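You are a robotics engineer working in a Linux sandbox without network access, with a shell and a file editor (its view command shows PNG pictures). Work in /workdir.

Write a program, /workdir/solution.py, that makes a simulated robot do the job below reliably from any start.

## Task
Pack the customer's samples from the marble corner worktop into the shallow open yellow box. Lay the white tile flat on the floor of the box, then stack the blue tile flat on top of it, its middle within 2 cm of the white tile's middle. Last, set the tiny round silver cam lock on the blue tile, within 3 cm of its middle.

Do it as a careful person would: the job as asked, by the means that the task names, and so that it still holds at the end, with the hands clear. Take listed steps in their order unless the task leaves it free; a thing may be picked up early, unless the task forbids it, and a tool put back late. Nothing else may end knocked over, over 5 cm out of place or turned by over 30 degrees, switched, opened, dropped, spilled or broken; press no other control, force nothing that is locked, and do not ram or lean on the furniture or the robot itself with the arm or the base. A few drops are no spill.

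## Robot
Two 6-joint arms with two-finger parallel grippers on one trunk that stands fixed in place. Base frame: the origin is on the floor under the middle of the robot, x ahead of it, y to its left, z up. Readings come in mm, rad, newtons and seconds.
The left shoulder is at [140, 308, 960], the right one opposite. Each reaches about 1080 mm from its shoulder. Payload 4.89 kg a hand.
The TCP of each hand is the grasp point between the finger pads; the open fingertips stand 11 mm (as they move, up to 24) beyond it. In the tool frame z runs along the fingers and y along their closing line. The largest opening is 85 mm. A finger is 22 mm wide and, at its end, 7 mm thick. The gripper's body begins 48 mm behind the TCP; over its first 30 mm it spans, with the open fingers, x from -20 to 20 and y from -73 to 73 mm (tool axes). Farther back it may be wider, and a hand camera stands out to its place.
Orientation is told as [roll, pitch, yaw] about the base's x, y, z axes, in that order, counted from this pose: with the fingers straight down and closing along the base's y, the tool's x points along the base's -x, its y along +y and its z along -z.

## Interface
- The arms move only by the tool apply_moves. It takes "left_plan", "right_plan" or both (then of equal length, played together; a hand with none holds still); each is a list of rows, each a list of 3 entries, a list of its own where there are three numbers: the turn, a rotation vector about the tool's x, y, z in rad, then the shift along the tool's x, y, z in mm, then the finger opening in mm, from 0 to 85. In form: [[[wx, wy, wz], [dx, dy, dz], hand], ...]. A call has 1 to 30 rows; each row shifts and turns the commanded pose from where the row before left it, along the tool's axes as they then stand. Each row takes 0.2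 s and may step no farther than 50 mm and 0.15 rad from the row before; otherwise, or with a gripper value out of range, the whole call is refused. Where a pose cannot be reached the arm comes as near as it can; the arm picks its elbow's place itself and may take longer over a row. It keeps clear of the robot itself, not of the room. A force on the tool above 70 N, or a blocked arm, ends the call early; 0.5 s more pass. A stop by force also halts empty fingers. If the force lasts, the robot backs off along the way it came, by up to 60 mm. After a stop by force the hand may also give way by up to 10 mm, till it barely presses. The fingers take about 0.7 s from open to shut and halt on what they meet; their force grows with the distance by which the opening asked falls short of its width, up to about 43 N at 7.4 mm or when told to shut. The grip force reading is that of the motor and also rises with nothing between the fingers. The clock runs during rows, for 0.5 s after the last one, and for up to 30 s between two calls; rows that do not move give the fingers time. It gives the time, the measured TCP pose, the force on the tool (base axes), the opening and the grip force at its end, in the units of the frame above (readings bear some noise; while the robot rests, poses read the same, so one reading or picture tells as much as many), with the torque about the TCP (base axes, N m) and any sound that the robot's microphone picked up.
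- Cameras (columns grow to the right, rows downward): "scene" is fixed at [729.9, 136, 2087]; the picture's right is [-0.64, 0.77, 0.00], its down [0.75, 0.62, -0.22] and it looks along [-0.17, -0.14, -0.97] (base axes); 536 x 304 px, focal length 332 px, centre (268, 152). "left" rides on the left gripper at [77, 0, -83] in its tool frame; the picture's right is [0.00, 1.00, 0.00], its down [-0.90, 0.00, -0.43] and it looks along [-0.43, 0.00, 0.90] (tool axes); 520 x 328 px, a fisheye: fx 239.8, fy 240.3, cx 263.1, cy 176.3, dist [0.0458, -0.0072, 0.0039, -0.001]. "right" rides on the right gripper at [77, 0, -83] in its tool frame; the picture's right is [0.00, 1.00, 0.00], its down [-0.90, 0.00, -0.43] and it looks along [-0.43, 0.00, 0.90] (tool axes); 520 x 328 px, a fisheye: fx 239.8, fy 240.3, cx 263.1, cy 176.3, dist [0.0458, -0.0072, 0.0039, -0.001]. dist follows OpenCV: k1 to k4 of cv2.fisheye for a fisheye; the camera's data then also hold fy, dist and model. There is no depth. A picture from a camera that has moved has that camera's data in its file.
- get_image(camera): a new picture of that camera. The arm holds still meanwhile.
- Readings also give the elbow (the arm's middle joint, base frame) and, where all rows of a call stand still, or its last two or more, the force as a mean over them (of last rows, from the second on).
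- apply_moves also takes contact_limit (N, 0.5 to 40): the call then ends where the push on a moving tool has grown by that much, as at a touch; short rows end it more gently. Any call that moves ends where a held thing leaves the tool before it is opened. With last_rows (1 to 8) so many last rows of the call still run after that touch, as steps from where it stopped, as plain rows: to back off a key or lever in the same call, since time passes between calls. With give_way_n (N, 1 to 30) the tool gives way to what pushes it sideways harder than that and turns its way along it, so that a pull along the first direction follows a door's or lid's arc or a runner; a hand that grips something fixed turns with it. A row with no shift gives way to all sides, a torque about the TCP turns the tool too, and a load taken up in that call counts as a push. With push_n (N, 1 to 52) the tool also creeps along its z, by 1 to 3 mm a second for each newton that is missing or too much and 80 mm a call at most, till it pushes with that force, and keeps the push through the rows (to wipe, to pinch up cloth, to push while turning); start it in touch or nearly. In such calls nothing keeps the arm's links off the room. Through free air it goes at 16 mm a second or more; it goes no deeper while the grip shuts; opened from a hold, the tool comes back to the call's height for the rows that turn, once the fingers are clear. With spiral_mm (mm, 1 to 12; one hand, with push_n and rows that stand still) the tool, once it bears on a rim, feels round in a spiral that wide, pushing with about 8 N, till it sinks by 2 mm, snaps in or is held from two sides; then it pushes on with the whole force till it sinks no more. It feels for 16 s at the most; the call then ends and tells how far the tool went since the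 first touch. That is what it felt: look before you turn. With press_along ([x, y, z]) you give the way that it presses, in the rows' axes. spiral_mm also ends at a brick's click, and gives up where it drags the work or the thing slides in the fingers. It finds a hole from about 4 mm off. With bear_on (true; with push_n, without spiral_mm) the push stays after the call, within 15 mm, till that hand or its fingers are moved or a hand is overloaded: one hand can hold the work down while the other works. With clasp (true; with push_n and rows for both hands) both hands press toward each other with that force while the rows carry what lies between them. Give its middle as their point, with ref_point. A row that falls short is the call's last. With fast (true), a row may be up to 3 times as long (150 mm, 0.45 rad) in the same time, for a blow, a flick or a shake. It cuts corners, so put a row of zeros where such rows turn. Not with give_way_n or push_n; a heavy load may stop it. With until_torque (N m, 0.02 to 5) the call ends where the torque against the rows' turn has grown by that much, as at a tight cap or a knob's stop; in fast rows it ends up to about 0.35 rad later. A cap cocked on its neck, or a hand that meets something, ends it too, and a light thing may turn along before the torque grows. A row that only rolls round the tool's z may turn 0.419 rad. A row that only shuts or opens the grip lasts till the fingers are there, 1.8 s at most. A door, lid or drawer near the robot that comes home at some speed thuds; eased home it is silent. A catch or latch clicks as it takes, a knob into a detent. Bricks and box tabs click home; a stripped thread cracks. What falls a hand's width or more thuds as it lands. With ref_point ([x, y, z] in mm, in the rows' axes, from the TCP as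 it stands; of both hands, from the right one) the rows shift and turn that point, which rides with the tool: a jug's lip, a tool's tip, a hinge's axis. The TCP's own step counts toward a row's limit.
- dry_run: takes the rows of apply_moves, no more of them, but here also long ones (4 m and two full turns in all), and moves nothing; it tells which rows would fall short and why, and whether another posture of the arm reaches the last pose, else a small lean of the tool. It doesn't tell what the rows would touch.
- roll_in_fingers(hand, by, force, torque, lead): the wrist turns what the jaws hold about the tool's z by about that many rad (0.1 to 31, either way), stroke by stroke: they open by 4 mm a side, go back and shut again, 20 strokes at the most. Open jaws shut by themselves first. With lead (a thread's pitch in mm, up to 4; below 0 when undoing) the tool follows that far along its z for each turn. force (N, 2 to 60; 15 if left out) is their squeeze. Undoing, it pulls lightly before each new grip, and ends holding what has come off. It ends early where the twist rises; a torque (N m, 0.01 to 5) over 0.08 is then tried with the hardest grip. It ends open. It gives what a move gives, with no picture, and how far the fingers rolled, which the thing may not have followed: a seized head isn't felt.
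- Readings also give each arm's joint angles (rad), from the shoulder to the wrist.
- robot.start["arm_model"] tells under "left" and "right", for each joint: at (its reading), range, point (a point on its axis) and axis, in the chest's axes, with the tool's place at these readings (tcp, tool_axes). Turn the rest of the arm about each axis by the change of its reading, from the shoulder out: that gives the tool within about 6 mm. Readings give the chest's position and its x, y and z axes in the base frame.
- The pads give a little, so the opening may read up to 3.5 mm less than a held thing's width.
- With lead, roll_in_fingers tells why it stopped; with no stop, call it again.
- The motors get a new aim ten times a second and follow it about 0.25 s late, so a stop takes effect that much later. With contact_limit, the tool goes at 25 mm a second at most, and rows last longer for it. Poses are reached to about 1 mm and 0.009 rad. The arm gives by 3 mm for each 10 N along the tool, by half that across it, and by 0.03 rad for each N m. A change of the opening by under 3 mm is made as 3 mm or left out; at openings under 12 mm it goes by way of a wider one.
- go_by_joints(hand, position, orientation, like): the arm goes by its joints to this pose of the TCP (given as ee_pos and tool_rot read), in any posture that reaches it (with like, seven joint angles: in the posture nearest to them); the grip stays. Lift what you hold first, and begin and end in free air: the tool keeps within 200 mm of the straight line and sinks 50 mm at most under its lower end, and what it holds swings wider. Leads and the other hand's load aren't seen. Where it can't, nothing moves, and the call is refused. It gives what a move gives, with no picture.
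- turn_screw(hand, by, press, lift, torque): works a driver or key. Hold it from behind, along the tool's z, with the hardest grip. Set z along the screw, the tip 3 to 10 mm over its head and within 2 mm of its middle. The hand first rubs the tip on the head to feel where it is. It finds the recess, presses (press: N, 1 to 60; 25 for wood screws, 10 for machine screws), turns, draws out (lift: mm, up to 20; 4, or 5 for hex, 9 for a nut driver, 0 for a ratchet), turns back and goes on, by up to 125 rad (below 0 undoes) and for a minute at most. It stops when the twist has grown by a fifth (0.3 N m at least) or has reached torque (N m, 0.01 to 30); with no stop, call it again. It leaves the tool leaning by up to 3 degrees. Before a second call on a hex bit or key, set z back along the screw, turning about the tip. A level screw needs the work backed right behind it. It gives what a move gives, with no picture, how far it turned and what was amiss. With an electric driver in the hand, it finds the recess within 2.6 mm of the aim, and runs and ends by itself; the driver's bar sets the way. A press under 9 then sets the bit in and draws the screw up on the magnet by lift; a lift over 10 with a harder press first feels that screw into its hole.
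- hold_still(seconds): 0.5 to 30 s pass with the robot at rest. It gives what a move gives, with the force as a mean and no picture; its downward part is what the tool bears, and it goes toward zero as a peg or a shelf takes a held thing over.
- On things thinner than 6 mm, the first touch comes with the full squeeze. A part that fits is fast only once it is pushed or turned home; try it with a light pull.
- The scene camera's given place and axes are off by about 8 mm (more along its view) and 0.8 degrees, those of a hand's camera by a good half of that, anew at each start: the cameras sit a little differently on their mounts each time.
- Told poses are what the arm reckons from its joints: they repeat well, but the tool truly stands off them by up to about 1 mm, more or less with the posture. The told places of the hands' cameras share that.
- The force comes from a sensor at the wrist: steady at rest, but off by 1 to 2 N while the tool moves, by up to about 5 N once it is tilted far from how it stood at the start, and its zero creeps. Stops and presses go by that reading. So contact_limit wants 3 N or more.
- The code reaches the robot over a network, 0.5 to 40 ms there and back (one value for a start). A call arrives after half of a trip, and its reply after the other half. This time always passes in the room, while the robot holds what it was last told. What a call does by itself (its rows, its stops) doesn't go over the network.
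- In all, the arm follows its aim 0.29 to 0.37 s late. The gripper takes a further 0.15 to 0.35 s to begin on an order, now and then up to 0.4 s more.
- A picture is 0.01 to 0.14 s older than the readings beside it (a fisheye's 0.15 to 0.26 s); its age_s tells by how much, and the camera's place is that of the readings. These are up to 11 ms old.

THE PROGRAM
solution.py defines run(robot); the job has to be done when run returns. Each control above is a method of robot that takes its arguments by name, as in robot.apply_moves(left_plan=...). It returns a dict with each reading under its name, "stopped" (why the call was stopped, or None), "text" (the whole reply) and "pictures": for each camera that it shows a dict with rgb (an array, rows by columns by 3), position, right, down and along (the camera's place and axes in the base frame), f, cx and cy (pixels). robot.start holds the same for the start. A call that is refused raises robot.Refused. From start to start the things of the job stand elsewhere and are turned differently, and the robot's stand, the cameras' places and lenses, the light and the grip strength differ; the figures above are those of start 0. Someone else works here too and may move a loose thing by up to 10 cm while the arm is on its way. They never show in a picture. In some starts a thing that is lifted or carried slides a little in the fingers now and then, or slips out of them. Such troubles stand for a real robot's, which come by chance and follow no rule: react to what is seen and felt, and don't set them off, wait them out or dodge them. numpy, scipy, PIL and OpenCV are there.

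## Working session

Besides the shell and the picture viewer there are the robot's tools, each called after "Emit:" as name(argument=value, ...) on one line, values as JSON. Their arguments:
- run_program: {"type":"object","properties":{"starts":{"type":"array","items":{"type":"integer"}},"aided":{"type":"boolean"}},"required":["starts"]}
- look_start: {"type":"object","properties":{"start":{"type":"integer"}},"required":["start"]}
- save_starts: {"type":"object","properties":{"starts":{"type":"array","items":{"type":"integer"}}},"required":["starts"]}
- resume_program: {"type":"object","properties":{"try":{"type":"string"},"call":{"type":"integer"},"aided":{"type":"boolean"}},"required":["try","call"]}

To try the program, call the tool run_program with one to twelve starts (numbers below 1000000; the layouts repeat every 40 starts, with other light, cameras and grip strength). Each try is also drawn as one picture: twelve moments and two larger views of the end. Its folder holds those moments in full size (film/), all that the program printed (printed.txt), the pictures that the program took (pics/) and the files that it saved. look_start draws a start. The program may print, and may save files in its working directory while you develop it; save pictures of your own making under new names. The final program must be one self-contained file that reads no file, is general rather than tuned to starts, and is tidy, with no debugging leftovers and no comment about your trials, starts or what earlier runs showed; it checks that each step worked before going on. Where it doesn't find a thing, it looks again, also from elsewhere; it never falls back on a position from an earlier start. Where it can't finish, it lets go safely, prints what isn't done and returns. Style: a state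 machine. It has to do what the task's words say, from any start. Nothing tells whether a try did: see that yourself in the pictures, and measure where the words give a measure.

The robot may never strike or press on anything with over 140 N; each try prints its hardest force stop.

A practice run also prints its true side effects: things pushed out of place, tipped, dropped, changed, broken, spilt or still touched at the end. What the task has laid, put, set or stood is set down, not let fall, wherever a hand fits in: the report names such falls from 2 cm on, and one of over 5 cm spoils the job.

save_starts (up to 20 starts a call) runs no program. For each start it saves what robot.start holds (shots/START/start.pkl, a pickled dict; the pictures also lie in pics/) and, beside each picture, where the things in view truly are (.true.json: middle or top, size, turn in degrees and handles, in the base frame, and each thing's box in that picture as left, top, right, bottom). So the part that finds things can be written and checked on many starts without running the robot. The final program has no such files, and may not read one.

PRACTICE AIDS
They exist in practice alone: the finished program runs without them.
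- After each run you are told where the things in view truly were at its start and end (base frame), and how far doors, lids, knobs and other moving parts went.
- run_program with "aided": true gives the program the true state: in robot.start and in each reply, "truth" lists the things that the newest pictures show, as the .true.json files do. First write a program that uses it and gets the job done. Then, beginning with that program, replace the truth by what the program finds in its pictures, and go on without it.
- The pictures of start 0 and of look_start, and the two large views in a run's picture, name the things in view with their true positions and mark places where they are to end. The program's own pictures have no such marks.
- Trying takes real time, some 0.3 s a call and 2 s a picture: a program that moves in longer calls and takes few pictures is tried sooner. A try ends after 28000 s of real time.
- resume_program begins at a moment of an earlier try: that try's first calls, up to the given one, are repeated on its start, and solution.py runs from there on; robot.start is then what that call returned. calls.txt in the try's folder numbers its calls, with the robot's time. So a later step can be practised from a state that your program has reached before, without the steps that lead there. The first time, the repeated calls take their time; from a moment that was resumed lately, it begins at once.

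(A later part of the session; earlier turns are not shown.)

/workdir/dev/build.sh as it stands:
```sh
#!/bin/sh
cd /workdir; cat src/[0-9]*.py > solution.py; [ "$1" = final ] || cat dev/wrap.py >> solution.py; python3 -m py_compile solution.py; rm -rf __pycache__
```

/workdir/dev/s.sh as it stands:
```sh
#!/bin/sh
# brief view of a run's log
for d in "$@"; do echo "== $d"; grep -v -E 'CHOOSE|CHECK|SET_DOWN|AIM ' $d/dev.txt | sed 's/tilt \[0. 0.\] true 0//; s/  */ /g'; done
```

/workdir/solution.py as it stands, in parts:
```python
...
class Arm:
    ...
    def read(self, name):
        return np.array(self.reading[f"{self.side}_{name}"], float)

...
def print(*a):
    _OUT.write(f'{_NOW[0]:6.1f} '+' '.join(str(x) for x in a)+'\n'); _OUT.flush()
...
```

Emit:
run_program(starts=[45,56,57,58,80,81,82,83,84,85,86,87], aided=true)

```text
start 45: the program ran to its end; ended at 186 s after 108 calls; force stops 0; side effects: none; picture: runs/031_start45/film.png
truly, at the start (base frame, mm): wall tile middle [1025.0, 45.0, 934.0], turned 62.0 degrees; kit tray top [529.0, -309.0, 934.0], turned 57.0 degrees; wall tile middle [750.0, -206.0, 934.0], turned -90.0 degrees; cam lock middle [683.0, -459.0, 936.0], turned -153.0 degrees; kit tray middle [529.0, -309.0, 947.0], turned 57.0 degrees; left base top drawer middle [498.0, -343.0, 787.0], slid to 0.0 (shut 0.0, open 380.0)
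truly, at the end (base frame, mm): wall tile middle [526.0, -313.0, 938.0], turned -32.0 degrees; kit tray top [529.0, -309.0, 934.0], turned 57.0 degrees; wall tile middle [526.0, -312.0, 946.0], turned -32.0 degrees; cam lock middle [526.0, -313.0, 956.0], turned -158.0 degrees; kit tray middle [529.0, -309.0, 947.0], turned 57.0 degrees; left base top drawer middle [498.0, -343.0, 787.0], slid to 0.0 (shut 0.0, open 380.0); faucet carton middle [993.0, -390.0, 1005.0], turned 171.0 degrees
truly, parts that move: left base top drawer slides from 0 (shut) to 380 (open) mm: 0 at the start, 0 to 0 on the way, 0 at the end; left base middle drawer slides from 0 (shut) to 380 (open) mm: 0 at the start, 0 to 0 on the way, 0 at the end
Both tiles and the cam lock are packed. | cpu 21 pushes 1 surveys 1 end 360.0

start 56: the program ran to its end; ended at 145 s after 95 calls; force stops 0; side effects: none; picture: runs/031_start56/film.png
truly, at the start (base frame, mm): wall tile middle [905.0, 48.0, 934.0], turned 108.0 degrees; kit tray top [546.0, -226.0, 934.0], turned 159.0 degrees; wall tile middle [802.0, -159.0, 934.0], turned -90.0 degrees; cam lock middle [668.0, -390.0, 936.0], turned -14.0 degrees; kit tray middle [546.0, -226.0, 947.0], turned 159.0 degrees; left base top drawer middle [598.0, -343.0, 787.0], slid to 0.0 (shut 0.0, open 380.0)
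truly, at the end (base frame, mm): wall tile middle [547.0, -224.0, 938.0], turned 69.0 degrees; kit tray top [546.0, -226.0, 934.0], turned 159.0 degrees; wall tile middle [547.0, -222.0, 946.0], turned -111.0 degrees; cam lock middle [547.0, -222.0, 956.0], turned -3.0 degrees; kit tray middle [546.0, -226.0, 947.0], turned 159.0 degrees; left base top drawer middle [598.0, -343.0, 787.0], slid to 0.0 (shut 0.0, open 380.0)
truly, parts that move: left base top drawer slides from 0 (shut) to 380 (open) mm: 0 at the start, 0 to 0 on the way, 0 at the end
Both tiles and the cam lock are packed. | cpu 20 pushes 0 surveys 1 end 462.0

start 57: the program ran to its end; ended at 149 s after 97 calls; force stops 0; side effects: none; picture: runs/031_start57/film.png
truly, at the start (base frame, mm): wall tile middle [909.0, 67.0, 934.0], turned -114.0 degrees; kit tray top [645.0, -412.0, 934.0], turned 115.0 degrees; wall tile middle [953.0, -183.0, 934.0], turned -90.0 degrees; cam lock middle [807.0, -158.0, 936.0], turned 171.0 degrees; kit tray middle [645.0, -412.0, 947.0], turned 115.0 degrees; left base top drawer middle [598.0, -343.0, 787.0], slid to 0.0 (shut 0.0, open 380.0)
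truly, at the end (base frame, mm): kit tray top [645.0, -412.0, 934.0], turned 115.0 degrees; wall tile middle [647.0, -413.0, 946.0], turned -156.0 degrees; cam lock middle [648.0, -412.0, 956.0], turned 177.0 degrees; kit tray middle [645.0, -412.0, 947.0], turned 115.0 degrees; left base top drawer middle [598.0, -343.0, 787.0], slid to 0.0 (shut 0.0, open 380.0); hinge plate middle [795.0, -448.0, 1412.0], turned -176.0 degrees; hinge plate middle [797.0, -515.0, 1412.0], turned -180.0 degrees
truly, parts that move: left base top drawer slides from 0 (shut) to 380 (open) mm: 0 at the start, 0 to 0 on the way, 0 at the end
Both tiles and the cam lock are packed. | cpu 19 pushes 0 surveys 1 end 462.0

start 58: the program ran to its end; ended at 150 s after 99 calls; force stops 0; side effects: none; picture: runs/031_start58/film.png
truly, at the start (base frame, mm): wall tile middle [964.0, 36.0, 934.0], turned -82.0 degrees; kit tray top [475.0, -219.0, 934.0], turned 172.0 degrees; wall tile middle [717.0, -276.0, 934.0], turned -90.0 degrees; kit tray middle [475.0, -219.0, 947.0], turned 172.0 degrees
truly, at the end (base frame, mm): wall tile middle [476.0, -218.0, 938.0], turned -98.0 degrees; kit tray top [475.0, -219.0, 934.0], turned 172.0 degrees; wall tile middle [476.0, -217.0, 946.0], turned -98.0 degrees; cam lock middle [478.0, -217.0, 956.0], turned -127.0 degrees; kit tray middle [475.0, -219.0, 947.0], turned 172.0 degrees; left base top drawer middle [498.0, -343.0, 787.0], slid to 0.0 (shut 0.0, open 380.0); hinge plate middle [695.0, -448.0, 1412.0], turned -176.0 degrees
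truly, parts that move: left base top drawer slides from 0 (shut) to 380 (open) mm: 0 at the start, 0 to 0 on the way, 0 at the end
Both tiles and the cam lock are packed. | cpu 21 pushes 0 surveys 1 end 360.0

start 80: the program ran to its end; ended at 165 s after 106 calls; force stops 0; side effects: none; picture: runs/031_start80/film.png
truly, at the start (base frame, mm): wall tile middle [895.0, 3.0, 934.0], turned 66.0 degrees; kit tray top [591.0, -308.0, 934.0], turned 62.0 degrees; wall tile middle [794.0, -235.0, 934.0], turned -90.0 degrees; cam lock middle [788.0, -474.0, 936.0], turned 30.0 degrees; kit tray middle [591.0, -308.0, 947.0], turned 62.0 degrees
truly, at the end (base frame, mm): kit tray top [591.0, -308.0, 934.0], turned 62.0 degrees; wall tile middle [588.0, -308.0, 946.0], turned -28.0 degrees; cam lock middle [588.0, -307.0, 956.0], turned 32.0 degrees; kit tray middle [591.0, -308.0, 947.0], turned 62.0 degrees; left base top drawer middle [598.0, -343.0, 787.0], slid to 0.0 (shut 0.0, open 380.0); faucet carton middle [1042.0, -425.0, 1005.0], turned 171.0 degrees
truly, parts that move: left base top drawer slides from 0 (shut) to 380 (open) mm: 0 at the start, 0 to 0 on the way, 0 at the end; left base middle drawer slides from 0 (shut) to 380 (open) mm: 0 at the start, 0 to 0 on the way, 0 at the end
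A finger came down on the white tile or on something  / Both tiles and the cam lock are packed. | cpu 21 pushes 0 surveys 1 end 462.0

start 81: the program ran to its end; ended at 161 s after 102 calls; force stops 0; side effects: none; picture: runs/031_start81/film.png
truly, at the start (base frame, mm): wall tile middle [820.0, 72.0, 934.0], turned -90.0 degrees; kit tray top [509.0, -397.0, 934.0], turned -141.0 degrees; wall tile middle [659.0, -152.0, 934.0], turned -90.0 degrees; cam lock middle [668.0, -296.0, 936.0], turned 169.0 degrees; kit tray middle [509.0, -397.0, 947.0], turned -141.0 degrees; left base top drawer middle [548.0, -343.0, 787.0], slid to 0.0 (shut 0.0, open 380.0)
truly, at the end (base frame, mm): wall tile middle [510.0, -397.0, 938.0], turned -51.0 degrees; kit tray top [509.0, -397.0, 934.0], turned -141.0 degrees; wall tile middle [510.0, -396.0, 946.0], turned -51.0 degrees; cam lock middle [509.0, -397.0, 956.0], turned -171.0 degrees; kit tray middle [509.0, -397.0, 947.0], turned -141.0 degrees; left base top drawer middle [548.0, -343.0, 787.0], slid to 0.0 (shut 0.0, open 380.0); hinge plate middle [745.0, -448.0, 1412.0], turned -176.0 degrees; hinge plate middle [747.0, -515.0, 1412.0], turned -180.0 degrees
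truly, parts that move: left base top drawer slides from 0 (shut) to 380 (open) mm: 0 at the start, 0 to 0 on the way, 0 at the end; right sink cupboard door turns from 0 (shut) to 100 (open) degrees: 0 at the start, 0 to 0 on the way, 0 at the end
Both tiles and the cam lock are packed. | cpu 20 pushes 0 surveys 1 end 376.0

start 82: the program ran to its end; ended at 157 s after 97 calls; force stops 0; side effects: none; picture: runs/031_start82/film.png
truly, at the start (base frame, mm): wall tile middle [930.0, 65.0, 934.0], turned 130.0 degrees; kit tray top [665.0, -436.0, 934.0], turned 137.0 degrees; wall tile middle [1001.0, -116.0, 934.0], turned -90.0 degrees; cam lock middle [865.0, -260.0, 936.0], turned 135.0 degrees; kit tray middle [665.0, -436.0, 947.0], turned 137.0 degrees; left base top drawer middle [648.0, -343.0, 787.0], slid to 0.0 (shut 0.0, open 380.0)
truly, at the end (base frame, mm): wall tile middle [666.0, -438.0, 938.0], turned 47.0 degrees; kit tray top [665.0, -436.0, 934.0], turned 137.0 degrees; wall tile middle [669.0, -440.0, 946.0], turned -132.0 degrees; cam lock middle [668.0, -441.0, 956.0], turned 123.0 degrees; kit tray middle [665.0, -436.0, 947.0], turned 137.0 degrees; left base top drawer middle [648.0, -343.0, 787.0], slid to 0.0 (shut 0.0, open 380.0); hinge plate middle [845.0, -448.0, 1412.0], turned -176.0 degrees; electrical box middle [921.0, -478.0, 1438.0], turned 177.0 degrees
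truly, parts that move: left base top drawer slides from 0 (shut) to 380 (open) mm: 0 at the start, 0 to 0 on the way, 0 at the end
Both tiles and the cam lock are packed. | cpu 19 pushes 0 surveys 1 end 512.0

start 83: the program ran to its end; ended at 168 s after 106 calls; force stops 0; side effects: none; picture: runs/031_start83/film.png
truly, at the start (base frame, mm): wall tile middle [925.0, 47.0, 934.0], turned 63.0 degrees; kit tray top [448.0, -218.0, 934.0], turned 119.0 degrees; wall tile middle [750.0, -74.0, 934.0], turned -90.0 degrees; cam lock middle [639.0, -465.0, 936.0], turned 17.0 degrees; kit tray middle [448.0, -218.0, 947.0], turned 119.0 degrees; left base top drawer middle [498.0, -343.0, 787.0], slid to 0.0 (shut 0.0, open 380.0)
truly, at the end (base frame, mm): wall tile middle [449.0, -217.0, 938.0], turned 29.0 degrees; kit tray top [448.0, -218.0, 934.0], turned 119.0 degrees; wall tile middle [449.0, -215.0, 946.0], turned -151.0 degrees; cam lock middle [449.0, -213.0, 956.0], turned 14.0 degrees; kit tray middle [448.0, -218.0, 947.0], turned 119.0 degrees; left base top drawer middle [498.0, -343.0, 787.0], slid to 0.0 (shut 0.0, open 380.0)
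truly, parts that move: left base top drawer slides from 0 (shut) to 380 (open) mm: 0 at the start, 0 to 0 on the way, 0 at the end
A finger came down on the white tile or on something  / Both tiles and the cam lock are packed. | cpu 21 pushes 0 surveys 1 end 362.0

start 84: the program ran to its end; ended at 172 s after 116 calls; force stops 0; side effects: none; picture: runs/031_start84/film.png
truly, at the start (base frame, mm): wall tile middle [858.0, 22.0, 934.0], turned -165.0 degrees; kit tray top [622.0, -274.0, 934.0], turned 74.0 degrees; wall tile middle [834.0, -156.0, 934.0], turned -90.0 degrees; cam lock middle [753.0, -263.0, 936.0], turned 131.0 degrees; kit tray middle [622.0, -274.0, 947.0], turned 74.0 degrees; left base top drawer middle [548.0, -343.0, 787.0], slid to 0.0 (shut 0.0, open 380.0)
truly, at the end (base frame, mm): wall tile middle [623.0, -274.0, 938.0], turned 164.0 degrees; kit tray top [622.0, -274.0, 934.0], turned 74.0 degrees; wall tile middle [622.0, -274.0, 946.0], turned -16.0 degrees; cam lock middle [622.0, -275.0, 956.0], turned 149.0 degrees; kit tray middle [622.0, -274.0, 947.0], turned 74.0 degrees; left base top drawer middle [548.0, -343.0, 787.0], slid to 0.0 (shut 0.0, open 380.0)
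truly, parts that move: left base top drawer slides from 0 (shut) to 380 (open) mm: 0 at the start, 0 to 0 on the way, 0 at the end
The blue tile slipped out of the fingers. / Both tiles and the cam lock are packed. | cpu 23 pushes 0 surveys 1 end 412.0

start 85: the program ran to its end; ended at 195 s after 108 calls; force stops 0; side effects: none; picture: runs/031_start85/film.png
truly, at the start (base frame, mm): wall tile middle [1025.0, 45.0, 934.0], turned 62.0 degrees; kit tray top [529.0, -309.0, 934.0], turned 57.0 degrees; wall tile middle [750.0, -206.0, 934.0], turned -90.0 degrees; cam lock middle [683.0, -459.0, 936.0], turned -153.0 degrees; kit tray middle [529.0, -309.0, 947.0], turned 57.0 degrees; left base top drawer middle [498.0, -343.0, 787.0], slid to 0.0 (shut 0.0, open 380.0)
truly, at the end (base frame, mm): wall tile middle [527.0, -312.0, 938.0], turned -33.0 degrees; kit tray top [529.0, -309.0, 934.0], turned 57.0 degrees; wall tile middle [528.0, -311.0, 946.0], turned -33.0 degrees; cam lock middle [528.0, -311.0, 956.0], turned -169.0 degrees; kit tray middle [529.0, -309.0, 947.0], turned 57.0 degrees; left base top drawer middle [498.0, -343.0, 787.0], slid to 0.0 (shut 0.0, open 380.0); hinge plate middle [695.0, -448.0, 1412.0], turned -176.0 degrees; faucet carton middle [993.0, -390.0, 1005.0], turned 171.0 degrees; hinge plate middle [697.0, -515.0, 1412.0], turned -180.0 degrees
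truly, parts that move: left base top drawer slides from 0 (shut) to 380 (open) mm: 0 at the start, 0 to 0 on the way, 0 at the end
Both tiles and the cam lock are packed. | cpu 21 pushes 1 surveys 1 end 362.0

start 86: the program ran to its end; ended at 235 s after 150 calls; force stops 0; side effects: none; picture: runs/031_start86/film.png
truly, at the start (base frame, mm): wall tile middle [987.0, 49.0, 934.0], turned 75.0 degrees; kit tray top [733.0, -423.0, 934.0], turned 73.0 degrees; wall tile middle [764.0, -230.0, 934.0], turned -90.0 degrees; cam lock middle [586.0, -345.0, 936.0], turned 157.0 degrees; left base top drawer middle [598.0, -343.0, 787.0], slid to 0.0 (shut 0.0, open 380.0); kit tray middle [733.0, -423.0, 947.0], turned 73.0 degrees
truly, at the end (base frame, mm): kit tray top [732.0, -424.0, 934.0], turned 73.0 degrees; wall tile middle [731.0, -420.0, 946.0], turned -18.0 degrees; cam lock middle [733.0, -419.0, 956.0], turned 144.0 degrees; kit tray middle [732.0, -424.0, 947.0], turned 73.0 degrees; left base top drawer middle [598.0, -343.0, 787.0], slid to 0.0 (shut 0.0, open 380.0); faucet carton middle [1087.0, -390.0, 1005.0], turned 171.0 degrees; hinge plate middle [795.0, -448.0, 1412.0], turned -176.0 degrees; hinge plate middle [797.0, -515.0, 1412.0], turned -180.0 degrees; electrical box middle [871.0, -478.0, 1438.0], turned 177.0 degrees
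truly, parts that move: left base top drawer slides from 0 (shut) to 380 (open) mm: 0 at the start, 0 to 0 on the way, 0 at the end; left base middle drawer slides from 0 (shut) to 380 (open) mm: 0 at the start, 0 to 0 on the way, 0 at the end
   SHORT left [ 430.  510. 1035.    0.    0.] [-2.6 - / The white tile slipped out of the fingers. / The blue tile slipped out of the fingers. / Both tiles and the cam lock are packed. | cpu 28 pushes 1 surveys 1 end 460.0

start 87: the program ran to its end; ended at 233 s after 154 calls; force stops 0; side effects: none; picture: runs/031_start87/film.png
truly, at the start (base frame, mm): wall tile middle [752.0, 53.0, 934.0], turned 67.0 degrees; kit tray top [477.0, -210.0, 934.0], turned 132.0 degrees; wall tile middle [755.0, -292.0, 934.0], turned -90.0 degrees; cam lock middle [677.0, -431.0, 936.0], turned 37.0 degrees; kit tray middle [477.0, -210.0, 947.0], turned 132.0 degrees; left base top drawer middle [498.0, -343.0, 787.0], slid to 0.0 (shut 0.0, open 380.0)
truly, at the end (base frame, mm): wall tile middle [478.0, -208.0, 938.0], turned 42.0 degrees; kit tray top [477.0, -210.0, 934.0], turned 132.0 degrees; wall tile middle [479.0, -206.0, 946.0], turned -138.0 degrees; cam lock middle [479.0, -207.0, 956.0], turned 11.0 degrees; kit tray middle [477.0, -210.0, 947.0], turned 132.0 degrees; left base top drawer middle [498.0, -343.0, 787.0], slid to 0.0 (shut 0.0, open 380.0)
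truly, parts that move: left base top drawer slides from 0 (shut) to 380 (open) mm: 0 at the start, 0 to 0 on the way, 0 at the end
The cam lock slipped out of the fingers. / Both tiles and the cam lock are packed. | cpu 25 pushes 0 surveys 1 end 364.0
```

```bash
cd /workdir; dev/build.sh final; awk 'length>120{print FILENAME":"FNR": "length": "$0}' src/*.py; python3 -m pyflakes solution.py 2>&1 | head; python3 - <<'EOF'
import ast,re,collections
s=open('solution.py').read(); t=ast.parse(s)
names=[n.name for n in ast.walk(t) if isinstance(n,(ast.FunctionDef,ast.ClassDef))]+[x.id for n in ast.walk(t) if isinstance(n,ast.Assign) for tg in n.targets for x in ast.walk(tg) if isinstance(x,ast.Name)]+[x.attr for n in ast.walk(t) if isinstance(n,ast.Assign) for tg in n.targets for x in ast.walk(tg) if isinstance(x,ast.Attribute)]
print(sorted({n for n in names if len(re.findall(r'\b'+n+r'\b',s))<2}), len(s.splitlines()))
EOF
dev/build.sh
```

```text
src/2_vision.py:78: 122:                   "blue tile": (1.3 * classes["blue"] - 0.7 * classes["yellow"], 0.5 * (1 - classes["blue"]), self.clear),
src/2_vision.py:160: 122:             sides = [((t * (half[0] - 4), side * half[1]), (0, side)) for side in (-1, 1) for t in np.linspace(-1, 1, 14)]
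src/4_job.py:312: 126:         points = tool_points(tools, np.vstack([hand_parts(width)[:2], hand_parts(self.opening_for(item))[:2]]).reshape(-1, 3))
src/4_job.py:319: 127:         cost += 1.5 * (roomy.gap(points) < -1) + 0.5 * np.minimum(shallow, 3) + 15 * (shallow > 3) + 15 * (np.abs(roll) > 0.25)
src/4_job.py:390: 122:             risks = ramp(height, 14.5, 16) + 2 * ramp(height, 22, 43) + 25 * ramp(-room.at(room.inset, middles), -60, -10)
src/4_job.py:421: 124:             spots = [(0, 0)] + [(end * x, side * y) for x, y in ((45, 15), (65, 27)) for end in (1, -1) for side in (1, -1)]
src/4_job.py:426: 121:         under, halfway = (ground.under(thing_points(poses, tile.sole)) for poses in (results, (results + tile.pose) / 2))
src/4_job.py:430: 121:             return 4 * (np.ptp(heights, axis=-1) > 3) + 2 * np.minimum(heights - heights.min(-1)[..., None], 40).mean(-1)
python3.13: No module named pyflakes
['aim', 'carry', 'check', 'choose', 'locate', 'prepare', 'recover', 'set_down'] 1396
```

Emit:
run_program(starts=[88,89,90,91,92,93,94,95,96,97,98,139], aided=true)

```text
start 88: the program ran to its end; ended at 159 s after 107 calls; force stops 0; side effects: none; picture: runs/032_start88/film.png
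truly, at the start (base frame, mm): wall tile middle [947.0, 44.0, 934.0], turned -105.0 degrees; kit tray top [698.0, -280.0, 934.0], turned 147.0 degrees; wall tile middle [849.0, -77.0, 934.0], turned -90.0 degrees; cam lock middle [667.0, -456.0, 936.0], turned -10.0 degrees; kit tray middle [698.0, -280.0, 947.0], turned 147.0 degrees; left base top drawer middle [548.0, -343.0, 787.0], slid to 0.0 (shut 0.0, open 380.0)
truly, at the end (base frame, mm): wall tile middle [698.0, -281.0, 938.0], turned -123.0 degrees; kit tray top [698.0, -280.0, 934.0], turned 147.0 degrees; wall tile middle [699.0, -281.0, 946.0], turned -123.0 degrees; cam lock middle [699.0, -281.0, 956.0], turned -13.0 degrees; kit tray middle [698.0, -280.0, 947.0], turned 147.0 degrees; left base top drawer middle [548.0, -343.0, 787.0], slid to 0.0 (shut 0.0, open 380.0); faucet carton middle [1081.0, -390.0, 1005.0], turned 171.0 degrees
truly, parts that move: left base top drawer slides from 0 (shut) to 380 (open) mm: 0 at the start, 0 to 0 on the way, 0 at the end
A finger came down on the white tile or on something  / Both tiles and the cam lock are packed. | cpu 20 pushes 0 surveys 1 end 414.0

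start 89: the program ran to its end; ended at 148 s after 95 calls; force stops 0; side effects: none; picture: runs/032_start89/film.png
truly, at the start (base frame, mm): wall tile middle [839.0, 84.0, 934.0], turned -20.0 degrees; kit tray top [742.0, -361.0, 934.0], turned -27.0 degrees; wall tile middle [839.0, -159.0, 934.0], turned -90.0 degrees; cam lock middle [772.0, -219.0, 936.0], turned -38.0 degrees; kit tray middle [742.0, -361.0, 947.0], turned -27.0 degrees; left base top drawer middle [598.0, -343.0, 787.0], slid to 0.0 (shut 0.0, open 380.0); hinge plate middle [795.0, -448.0, 1412.0], turned -176.0 degrees
truly, at the end (base frame, mm): wall tile middle [740.0, -362.0, 938.0], turned 63.0 degrees; kit tray top [742.0, -361.0, 934.0], turned -27.0 degrees; wall tile middle [741.0, -363.0, 946.0], turned -117.0 degrees; cam lock middle [741.0, -364.0, 956.0], turned -45.0 degrees; kit tray middle [742.0, -361.0, 947.0], turned -27.0 degrees; faucet carton middle [1042.0, -350.0, 1005.0], turned 171.0 degrees; left base top drawer middle [598.0, -343.0, 787.0], slid to 0.0 (shut 0.0, open 380.0); hinge plate middle [795.0, -448.0, 1412.0], turned -176.0 degrees; electrical box middle [871.0, -478.0, 1438.0], turned 177.0 degrees
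truly, parts that move: left base top drawer slides from 0 (shut) to 380 (open) mm: 0 at the start, 0 to 0 on the way, 0 at the end; right sink cupboard door turns from 0 (shut) to 100 (open) degrees: 0 at the start, 0 to 0 on the way, 0 at the end
Both tiles and the cam lock are packed. | cpu 19 pushes 0 surveys 1 end 462.0

start 90: the program ran to its end; ended at 151 s after 97 calls; force stops 0; side effects: none; picture: runs/032_start90/film.png
truly, at the start (base frame, mm): wall tile middle [894.0, 66.0, 934.0], turned -75.0 degrees; kit tray top [624.0, -338.0, 934.0], turned -52.0 degrees; wall tile middle [904.0, -158.0, 934.0], turned -90.0 degrees; cam lock middle [819.0, -418.0, 936.0], turned 107.0 degrees; kit tray middle [624.0, -338.0, 947.0], turned -52.0 degrees
truly, at the end (base frame, mm): wall tile middle [626.0, -341.0, 938.0], turned -142.0 degrees; kit tray top [624.0, -338.0, 934.0], turned -52.0 degrees; wall tile middle [627.0, -344.0, 946.0], turned -141.0 degrees; cam lock middle [626.0, -346.0, 956.0], turned 115.0 degrees; kit tray middle [624.0, -338.0, 947.0], turned -52.0 degrees; left base top drawer middle [598.0, -343.0, 787.0], slid to 0.0 (shut 0.0, open 380.0)
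truly, parts that move: left base top drawer slides from 0 (shut) to 380 (open) mm: 0 at the start, 0 to 0 on the way, 0 at the end; left base middle drawer slides from 0 (shut) to 380 (open) mm: 0 at the start, 0 to 0 on the way, 0 at the end
Both tiles and the cam lock are packed. | cpu 19 pushes 0 surveys 1 end 462.0

start 91: the program ran to its end; ended at 279 s after 182 calls; force stops 0; side effects: none; picture: runs/032_start91/film.png
truly, at the start (base frame, mm): wall tile middle [940.0, 76.0, 934.0], turned -96.0 degrees; kit tray top [691.0, -342.0, 934.0], turned -166.0 degrees; wall tile middle [786.0, -154.0, 934.0], turned -90.0 degrees; cam lock middle [599.0, -183.0, 936.0], turned 33.0 degrees; kit tray middle [691.0, -342.0, 947.0], turned -166.0 degrees
truly, at the end (base frame, mm): wall tile middle [690.0, -342.0, 938.0], turned 104.0 degrees; kit tray top [690.0, -342.0, 934.0], turned -166.0 degrees; wall tile middle [690.0, -341.0, 946.0], turned -75.0 degrees; cam lock middle [689.0, -341.0, 956.0], turned 44.0 degrees; kit tray middle [690.0, -342.0, 947.0], turned -166.0 degrees; left base top drawer middle [597.0, -344.0, 787.0], slid to 0.0 (shut 0.0, open 380.0); faucet carton middle [1042.0, -349.0, 1005.0], turned 171.0 degrees
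truly, parts that move: left base top drawer slides from 0 (shut) to 380 (open) mm: 0 at the start, 0 to 0 on the way, 0 at the end
The blue tile slipped out of the fingers. / The blue tile slipped out of the fingers. / The blue tile slipped out of the fingers. / The blue tile slipped out of the fingers. / The fingers didn't get hold of the cam lock. / Both tiles and the cam lock are packed. | cpu 39 pushes 1 surveys 1 end 462.0

start 92: the program ran to its end; ended at 160 s after 106 calls; force stops 0; side effects: none; picture: runs/032_start92/film.png
truly, at the start (base frame, mm): wall tile middle [851.0, 97.0, 934.0], turned -4.0 degrees; kit tray top [794.0, -311.0, 934.0], turned -1.0 degrees; wall tile middle [934.0, -56.0, 934.0], turned -90.0 degrees
truly, at the end (base frame, mm): wall tile middle [798.0, -313.0, 938.0], turned -91.0 degrees; kit tray top [794.0, -311.0, 934.0], turned -1.0 degrees; wall tile middle [798.0, -314.0, 946.0], turned -91.0 degrees; cam lock middle [798.0, -314.0, 956.0], turned 59.0 degrees; kit tray middle [794.0, -311.0, 947.0], turned -1.0 degrees; faucet carton middle [1042.0, -422.0, 1005.0], turned 171.0 degrees; left base top drawer middle [598.0, -343.0, 787.0], slid to 0.0 (shut 0.0, open 380.0); hinge plate middle [795.0, -448.0, 1412.0], turned -176.0 degrees; hinge plate middle [797.0, -515.0, 1412.0], turned -180.0 degrees; electrical box middle [871.0, -478.0, 1438.0], turned 177.0 degrees
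truly, parts that move: left base top drawer slides from 0 (shut) to 380 (open) mm: 0 at the start, 0 to 0 on the way, 0 at the end; right sink cupboard door turns from 0 (shut) to 100 (open) degrees: 0 at the start, 0 to 0 on the way, 0 at the end
A finger came down on the blue tile or on something b / Both tiles and the cam lock are packed. | cpu 21 pushes 0 surveys 1 end 462.0

start 93: the program ran to its end; ended at 143 s after 96 calls; force stops 0; side effects: none; picture: runs/032_start93/film.png
truly, at the start (base frame, mm): wall tile middle [844.0, 52.0, 934.0], turned 171.0 degrees; kit tray top [639.0, -343.0, 934.0], turned 179.0 degrees; wall tile middle [785.0, -161.0, 934.0], turned -90.0 degrees; cam lock middle [697.0, -244.0, 936.0], turned -163.0 degrees; kit tray middle [639.0, -343.0, 947.0], turned 179.0 degrees
truly, at the end (base frame, mm): wall tile middle [638.0, -344.0, 938.0], turned 89.0 degrees; kit tray top [639.0, -343.0, 934.0], turned 179.0 degrees; wall tile middle [639.0, -342.0, 946.0], turned -91.0 degrees; cam lock middle [638.0, -343.0, 956.0], turned -165.0 degrees; kit tray middle [639.0, -343.0, 947.0], turned 179.0 degrees; left base top drawer middle [597.0, -344.0, 787.0], slid to 0.0 (shut 0.0, open 380.0); faucet carton middle [1042.0, -352.0, 1005.0], turned 171.0 degrees
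truly, parts that move: left base top drawer slides from 0 (shut) to 380 (open) mm: 0 at the start, 0 to 0 on the way, 0 at the end; right sink cupboard door turns from 0 (shut) to 100 (open) degrees: 0 at the start, 0 to 0 on the way, 0 at the end; left base middle drawer slides from 0 (shut) to 380 (open) mm: 0 at the start, 0 to 0 on the way, 0 at the end
Both tiles and the cam lock are packed. | cpu 19 pushes 0 surveys 1 end 462.0

start 94: the program ran to its end; ended at 172 s after 112 calls; force stops 0; side effects: none; picture: runs/032_start94/film.png
truly, at the start (base frame, mm): wall tile middle [833.0, 43.0, 934.0], turned 159.0 degrees; kit tray top [561.0, -418.0, 934.0], turned 127.0 degrees; wall tile middle [862.0, -118.0, 934.0], turned -90.0 degrees; cam lock middle [800.0, -209.0, 936.0], turned -105.0 degrees; kit tray middle [561.0, -418.0, 947.0], turned 127.0 degrees
truly, at the end (base frame, mm): wall tile middle [561.0, -417.0, 938.0], turned -143.0 degrees; kit tray top [561.0, -418.0, 934.0], turned 127.0 degrees; wall tile middle [562.0, -416.0, 946.0], turned -143.0 degrees; cam lock middle [561.0, -415.0, 956.0], turned -96.0 degrees; kit tray middle [561.0, -418.0, 947.0], turned 127.0 degrees; left base top drawer middle [598.0, -343.0, 787.0], slid to 0.0 (shut 0.0, open 380.0)
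truly, parts that move: left base top drawer slides from 0 (shut) to 380 (open) mm: 0 at the start, 0 to 0 on the way, 0 at the end
A finger came down on the blue tile or on something b / Both tiles and the cam lock are packed. | cpu 21 pushes 0 surveys 1 end 462.0

start 95: the program ran to its end; ended at 207 s after 113 calls; force stops 0; side effects: none; picture: runs/032_start95/film.png
truly, at the start (base frame, mm): wall tile middle [949.0, 27.0, 934.0], turned -138.0 degrees; kit tray top [650.0, -376.0, 934.0], turned -78.0 degrees; wall tile middle [630.0, -151.0, 934.0], turned -90.0 degrees; cam lock middle [511.0, -443.0, 936.0], turned -130.0 degrees
truly, at the end (base frame, mm): wall tile middle [650.0, -378.0, 938.0], turned -169.0 degrees; kit tray top [650.0, -376.0, 934.0], turned -78.0 degrees; wall tile middle [650.0, -381.0, 946.0], turned -168.0 degrees; cam lock middle [651.0, -381.0, 956.0], turned -117.0 degrees; kit tray middle [650.0, -376.0, 947.0], turned -78.0 degrees; faucet carton middle [995.0, -391.0, 1005.0], turned 171.0 degrees; left base top drawer middle [497.0, -344.0, 787.0], slid to 0.0 (shut 0.0, open 380.0); hinge plate middle [695.0, -448.0, 1412.0], turned -176.0 degrees; hinge plate middle [697.0, -516.0, 1412.0], turned -180.0 degrees
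truly, parts that move: left base top drawer slides from 0 (shut) to 380 (open) mm: 0 at the start, 0 to 0 on the way, 0 at the end
Both tiles and the cam lock are packed. | cpu 23 pushes 1 surveys 1 end 362.0

start 96: the program ran to its end; ended at 155 s after 105 calls; force stops 0; side effects: none; picture: runs/032_start96/film.png
truly, at the start (base frame, mm): wall tile middle [905.0, 48.0, 934.0], turned 108.0 degrees; kit tray top [546.0, -226.0, 934.0], turned 159.0 degrees; wall tile middle [802.0, -159.0, 934.0], turned -90.0 degrees; cam lock middle [668.0, -390.0, 936.0], turned -14.0 degrees; kit tray middle [546.0, -226.0, 947.0], turned 159.0 degrees; left base top drawer middle [598.0, -343.0, 787.0], slid to 0.0 (shut 0.0, open 380.0)
truly, at the end (base frame, mm): wall tile middle [548.0, -227.0, 938.0], turned 68.0 degrees; kit tray top [546.0, -226.0, 934.0], turned 159.0 degrees; wall tile middle [548.0, -226.0, 946.0], turned -111.0 degrees; cam lock middle [550.0, -226.0, 956.0], turned -4.0 degrees; kit tray middle [546.0, -226.0, 947.0], turned 159.0 degrees; left base top drawer middle [598.0, -343.0, 787.0], slid to 0.0 (shut 0.0, open 380.0)
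truly, parts that move: left base top drawer slides from 0 (shut) to 380 (open) mm: 0 at the start, 0 to 0 on the way, 0 at the end
A finger came down on the white tile or on something  / Both tiles and the cam lock are packed. | cpu 20 pushes 0 surveys 1 end 464.0

start 97: the program ran to its end; ended at 176 s after 114 calls; force stops 0; side effects: none; picture: runs/032_start97/film.png
truly, at the start (base frame, mm): wall tile middle [909.0, 67.0, 934.0], turned -114.0 degrees; kit tray top [645.0, -412.0, 934.0], turned 115.0 degrees; wall tile middle [953.0, -183.0, 934.0], turned -90.0 degrees; cam lock middle [807.0, -158.0, 936.0], turned 171.0 degrees; kit tray middle [645.0, -412.0, 947.0], turned 115.0 degrees; left base top drawer middle [598.0, -343.0, 787.0], slid to 0.0 (shut 0.0, open 380.0)
truly, at the end (base frame, mm): wall tile middle [652.0, -428.0, 938.0], turned -155.0 degrees; kit tray top [652.0, -426.0, 934.0], turned 116.0 degrees; wall tile middle [651.0, -430.0, 946.0], turned -154.0 degrees; cam lock middle [653.0, -431.0, 956.0], turned 169.0 degrees; kit tray middle [652.0, -426.0, 947.0], turned 116.0 degrees; left base top drawer middle [598.0, -343.0, 787.0], slid to 0.0 (shut 0.0, open 380.0); hinge plate middle [795.0, -448.0, 1412.0], turned -176.0 degrees; hinge plate middle [797.0, -515.0, 1412.0], turned -180.0 degrees; electrical box middle [871.0, -478.0, 1438.0], turned 177.0 degrees
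truly, parts that move: left base top drawer slides from 0 (shut) to 380 (open) mm: 0 at the start, 0 to 0 on the way, 0 at the end
The fingers didn't get hold of the white tile. / Both tiles and the cam lock are packed. | cpu 20 pushes 0 surveys 1 end 462.0

start 98: the program ran to its end; ended at 147 s after 96 calls; force stops 0; side effects: none; picture: runs/032_start98/film.png
truly, at the start (base frame, mm): wall tile middle [964.0, 36.0, 934.0], turned -82.0 degrees; kit tray top [475.0, -219.0, 934.0], turned 172.0 degrees; wall tile middle [717.0, -276.0, 934.0], turned -90.0 degrees; cam lock middle [665.0, -459.0, 936.0], turned -112.0 degrees; kit tray middle [475.0, -219.0, 947.0], turned 172.0 degrees
truly, at the end (base frame, mm): wall tile middle [477.0, -220.0, 938.0], turned -99.0 degrees; kit tray top [475.0, -219.0, 934.0], turned 172.0 degrees; wall tile middle [477.0, -219.0, 946.0], turned -98.0 degrees; cam lock middle [477.0, -219.0, 956.0], turned -128.0 degrees; kit tray middle [475.0, -219.0, 947.0], turned 172.0 degrees; left base top drawer middle [498.0, -343.0, 787.0], slid to 0.0 (shut 0.0, open 380.0)
truly, parts that move: left base top drawer slides from 0 (shut) to 380 (open) mm: 0 at the start, 0 to 0 on the way, 0 at the end
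Both tiles and the cam lock are packed. | cpu 19 pushes 0 surveys 1 end 364.0

start 139: the program ran to its end; ended at 550 s after 478 calls; force stops 0; side effects: none; picture: runs/032_start139/film.png
truly, at the start (base frame, mm): wall tile middle [1034.0, 38.0, 934.0], turned 175.0 degrees; kit tray top [708.0, -257.0, 934.0], turned -153.0 degrees; wall tile middle [861.0, -15.0, 934.0], turned -90.0 degrees; cam lock middle [768.0, -422.0, 936.0], turned 84.0 degrees; kit tray middle [708.0, -257.0, 947.0], turned -153.0 degrees; left base top drawer middle [598.0, -343.0, 787.0], slid to 0.0 (shut 0.0, open 380.0)
truly, at the end (base frame, mm): wall tile middle [919.0, 68.0, 934.0], turned 167.0 degrees; kit tray top [708.0, -257.0, 934.0], turned -153.0 degrees; wall tile middle [800.0, 51.0, 934.0], turned -103.0 degrees; cam lock middle [768.0, -422.0, 936.0], turned 84.0 degrees; kit tray middle [708.0, -257.0, 947.0], turned -153.0 degrees; left base top drawer middle [598.0, -343.0, 787.0], slid to 0.0 (shut 0.0, open 380.0); faucet carton middle [1075.0, -390.0, 1005.0], turned 171.0 degrees
truly, parts that move: left base top drawer slides from 0 (shut) to 380 (open) mm: 0 at the start, 0 to 0 on the way, 0 at the end
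A finger came down on the white tile or on something  / A finger came down on the white tile or on something  / A finger came down on the white tile or on something  / A finger came down on the white tile or on something  / A finger came down on the white tile or on something  / A finger came down on the white tile or on something  / A finger came down on the white tile or on something  / A finger came down on the white tile or on something  / A finger came down on the white tile or on something  / A finger came down on the white tile or on something  / A finger came down on the white tile or on something  / A finger came down on the white tile or on something  / A finger came down on the white tile or on something  / A finger came down on the white tile or on something  / A finger came down on the white tile or on something  / A finger came down on the white tile or on something  / A finger came down on the white tile or on something  / A finger came down on the white tile or on something  / A finger came down on the white tile or on something  / A finger came down on the white tile or on something  / A finger came down on the white tile or on something  / A finger came down on the white tile or on something  / A finger came down on the white tile or on something  / A finger came down on the white tile or on something  / A finger came down on the white tile or on something  / A finger came down on the white tile or on something  / A finger came down on the white tile or on something  / A finger came down on the white tile or on something  / A finger came down on the white tile or on something  / A finger came down on the white tile or on something  / A finger came down on the white tile or on something  / A finger came down on the white tile or on something  / A finger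 came down on the white tile or on something  / A finger came down on the white tile or on something  / A finger came down on the white tile or on something  / A finger came down on the white tile or on something  / A finger came down on the white tile or on something  / A finger came down on the white tile or on something  / A finger came down on the white tile or on something  / A finger came down on the white tile or on something  / A finger came down on the white tile or on something  / A finger came down on the white tile or on something  / A finger came down on the white tile or on something  / Not packed as asked: white tile, blue tile, cam lock. | cpu 40 pushes 2 surveys 1 end 460.0
```

```bash
cd /workdir; dev/s.sh runs/032_start139 | sed -n 7,52p | cut -c1-180; dev/s.sh runs/032_start97 | sed -n 7,34p | cut -c1-180; grep -h 'held' runs/032_start97/dev.txt | cut -c1-170
```

```text
 39.9 find cam lock v9 n10 0.60 [ 766.6 -421.6 931.8] err [ 1.4 -0.3 1.8] 0.0 
 39.9 LOCATE WHITE 
 60.0 find white tile v10 n1 0.64 [1032.5 37.6 931.8] err [ 0.5 -1.5 1.8] 0.4 
 60.0 PUSH WHITE 
 60.0 push right [-45. 15.] 153.0 (85, True) tilt 47.0 cost now 30.1 expect [967.5 70.4 70.5]
 77.4 feel True F -0.8 3.8 above end; pose [1004.6 -5.5 960.8] [178.5 47.1]
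 81.4 SHORT right [930. 31.5 976.7 3.1 0.8] [-1.1 1.2 -7.9 0. -0. ]
 81.4 LOCATE WHITE 
 92.9 truth white [1034.0, 38.0, 934.0] -> [961.0, 76.0, 934.0] 178.0 tilt 0
 92.9 truth blue [861.0, -15.0, 934.0] -> [847.0, 43.0, 934.0] -92.0 tilt 0
 92.9 find white tile v11 n1 0.70 [959.7 72.3 931.8] err [ 3.7 -1.2 1.8] 0.6 
 92.9 PUSH WHITE 
 92.9 push right [-49.2 -37.5] -161.0 (55, False) tilt 47.0 cost now 24.7 expect [926.9 64.8 68.3]
 100.1 feel True F 0.5 4.7 above end; pose [1010.6 22.1 953.7] [-129.9 47. ]
 105.6 LOCATE WHITE 
 108.1 truth white [961.0, 76.0, 934.0] -> [919.0, 68.0, 934.0] 167.0 tilt 0
 108.1 truth blue [847.0, 43.0, 934.0] -> [800.0, 51.0, 934.0] -103.0 tilt 0
 108.1 find white tile v12 n1 0.70 [918.1 66.3 931.8] err [ 1.9 -0.5 1.8] 0.7 
 108.1 GRASP WHITE 
 112.3 feel True F 1.7 9.2 above end; pose [916.3 58.5 952.6] [-102.5 35. ]
 112.3 A finger came down on the white tile or on something beside it.
 113.2 LOCATE WHITE 
 115.3 find white tile v13 n1 0.71 [917.6 66.3 931.8] err [ 2. -1. 1.8] 0.0 
 115.3 GRASP WHITE 
 119.5 feel True F 1.6 9.6 above end; pose [912.4 59.1 953. ] [-102.9 35.1]
 119.5 A finger came down on the white tile or on something beside it.
 120.4 LOCATE WHITE 
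 122.5 find white tile v14 n1 0.70 [918.1 66.1 931.8] err [ 2.1 -0.5 1.8] 0.6 
 122.5 GRASP WHITE 
 126.8 feel True F 1.6 9.1 above end; pose [912.5 59.2 952.5] [-102.7 35.1]
 126.8 A finger came down on the white tile or on something beside it.
 127.7 LOCATE WHITE 
 129.8 find white tile v15 n1 0.70 [917.9 66.1 931.8] err [ 2.1 -0.6 1.8] -0.3 
 129.8 GRASP WHITE 
 133.9 feel True F 1.4 9.5 above end; pose [912. 58.9 952.9] [-103.5 35. ]
 133.9 A finger came down on the white tile or on something beside it.
 134.8 LOCATE WHITE 
 137.0 find white tile v16 n1 0.74 [918. 66.2 931.8] err [ 2. -0.6 1.8] 0.5 
 137.0 GRASP WHITE 
 141.2 feel True F 2.1 9.5 above end; pose [912.1 58.8 952.9] [-102.7 35.1]
 141.2 A finger came down on the white tile or on something beside it.
 142.1 LOCATE WHITE 
 144.3 find white tile v17 n1 0.72 [918.5 66.3 931.8] err [ 1.8 -0.1 1.8] 0.2 
 144.3 GRASP WHITE 
 148.4 feel True F 1.8 9.5 above end; pose [913.1 59.4 952.9] [-102.9 35. ]
 148.4 A finger came down on the white tile or on something beside it.
 40.0 find cam lock v9 n10 0.72 [ 805. -157.5 931.5] err [-0.1 -2.1 1.5] 0.0 
 40.0 LOCATE WHITE 
 50.6 find white tile v10 n1 0.71 [906.7 67.1 931.5] err [-2.2 -0.9 1.5] 0.8 
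 50.6 GRASP WHITE 
 55.1 feel True F 0.3 2.8 above end; pose [899.8 70. 945.8] [157.1 35. ]
 57.2 The fingers didn't get hold of the white tile.
 59.8 LOCATE WHITE 
 61.9 truth white [909.0, 67.0, 934.0] -> [913.0, -30.0, 934.0] -111.0 tilt 0
 61.9 find white tile v11 n1 0.61 [910.9 -27.7 931.5] err [-2.7 1.4 1.5] 0.1 
 69.9 find white tile v12 n2 0.54 [910.8 -28.3 931.5] err [-2.6 0.8 1.5] 0.5 
 69.9 GRASP WHITE 
 74.6 feel True F 0.6 1.9 above end; pose [906.9 -26.5 943.6] [-20.6 -20.3]
 76.7 CARRY WHITE 
 91.6 feel True F 0.8 6.0 above end; pose [ 642.8 -408.8 952. ] [-65.3 -20. ]
 99.7 truth white [646.0, -416.0, 978.0] -> [645.0, -416.0, 938.0] -156.0 tilt 0
 99.7 find box v14 n1 0.63 [ 644.8 -413.2 931.5] err [-1. 0.7 2. ] 0.3 
 99.7 find white tile v14 n1 0.56 [ 643.8 -415.8 935.5] err [-0.7 -1. 1.5] 0.7 
 99.7 LOCATE BLUE 
 107.0 find blue tile v15 n1 0.72 [ 949.6 -182.5 931.5] err [-3.4 0.5 1.5] 0.1 
 107.0 GRASP BLUE 
 111.7 feel True F 1.0 1.8 above end; pose [ 947.3 -182.8 942.1] [-0.1 -9.8]
 113.8 CARRY BLUE 
 125.0 held [ 0.7 16.6 -10.2] err [-3.1 0.5 4.6] -0.3 tilt [0.1 0. ] true 3 | box MOVED CARRY 0.49
 125.0 CARRY BLUE 
 131.4 feel True F -0.1 9.9 above end; pose [ 649. -424.8 962.8] [-64.3 -10.5]
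 138.5 truth blue [651.0, -431.0, 974.0] -> [651.0, -431.0, 946.0] -154.0 tilt 0
 138.5 find box v18 n1 0.63 [ 651.3 -426.8 931.5] err [-0.4 1. 2. ] 0.9 
 138.5 find blue tile v18 n1 0.71 [ 650.2 -430.6 943.5] err [-0.8 -0.5 1.5] -0.4 
  88.2    held [  1.6  18.1 -19.8] err [-3.3  0.3  0.5] 0.1 tilt [-0.1  0. ] true 0 | box  SET_DOWN 0.69
 125.0    held [  0.7  16.6 -10.2] err [-3.1  0.5  4.6] -0.3 tilt [0.1 0. ] true 3 | box MOVED CARRY 0.49
 128.5    held [  0.7  16.6 -10.2] err [-3.8  0.5  4.4] -0.3 tilt [0.1 0. ] true 3 | box  SET_DOWN 0.74
 163.1    held [ 0.9 24.2 -0.3] err [-0.3 -2.   0.7] 0.0 tilt [0. 0.] true 0 | box  SET_DOWN 0.84
```

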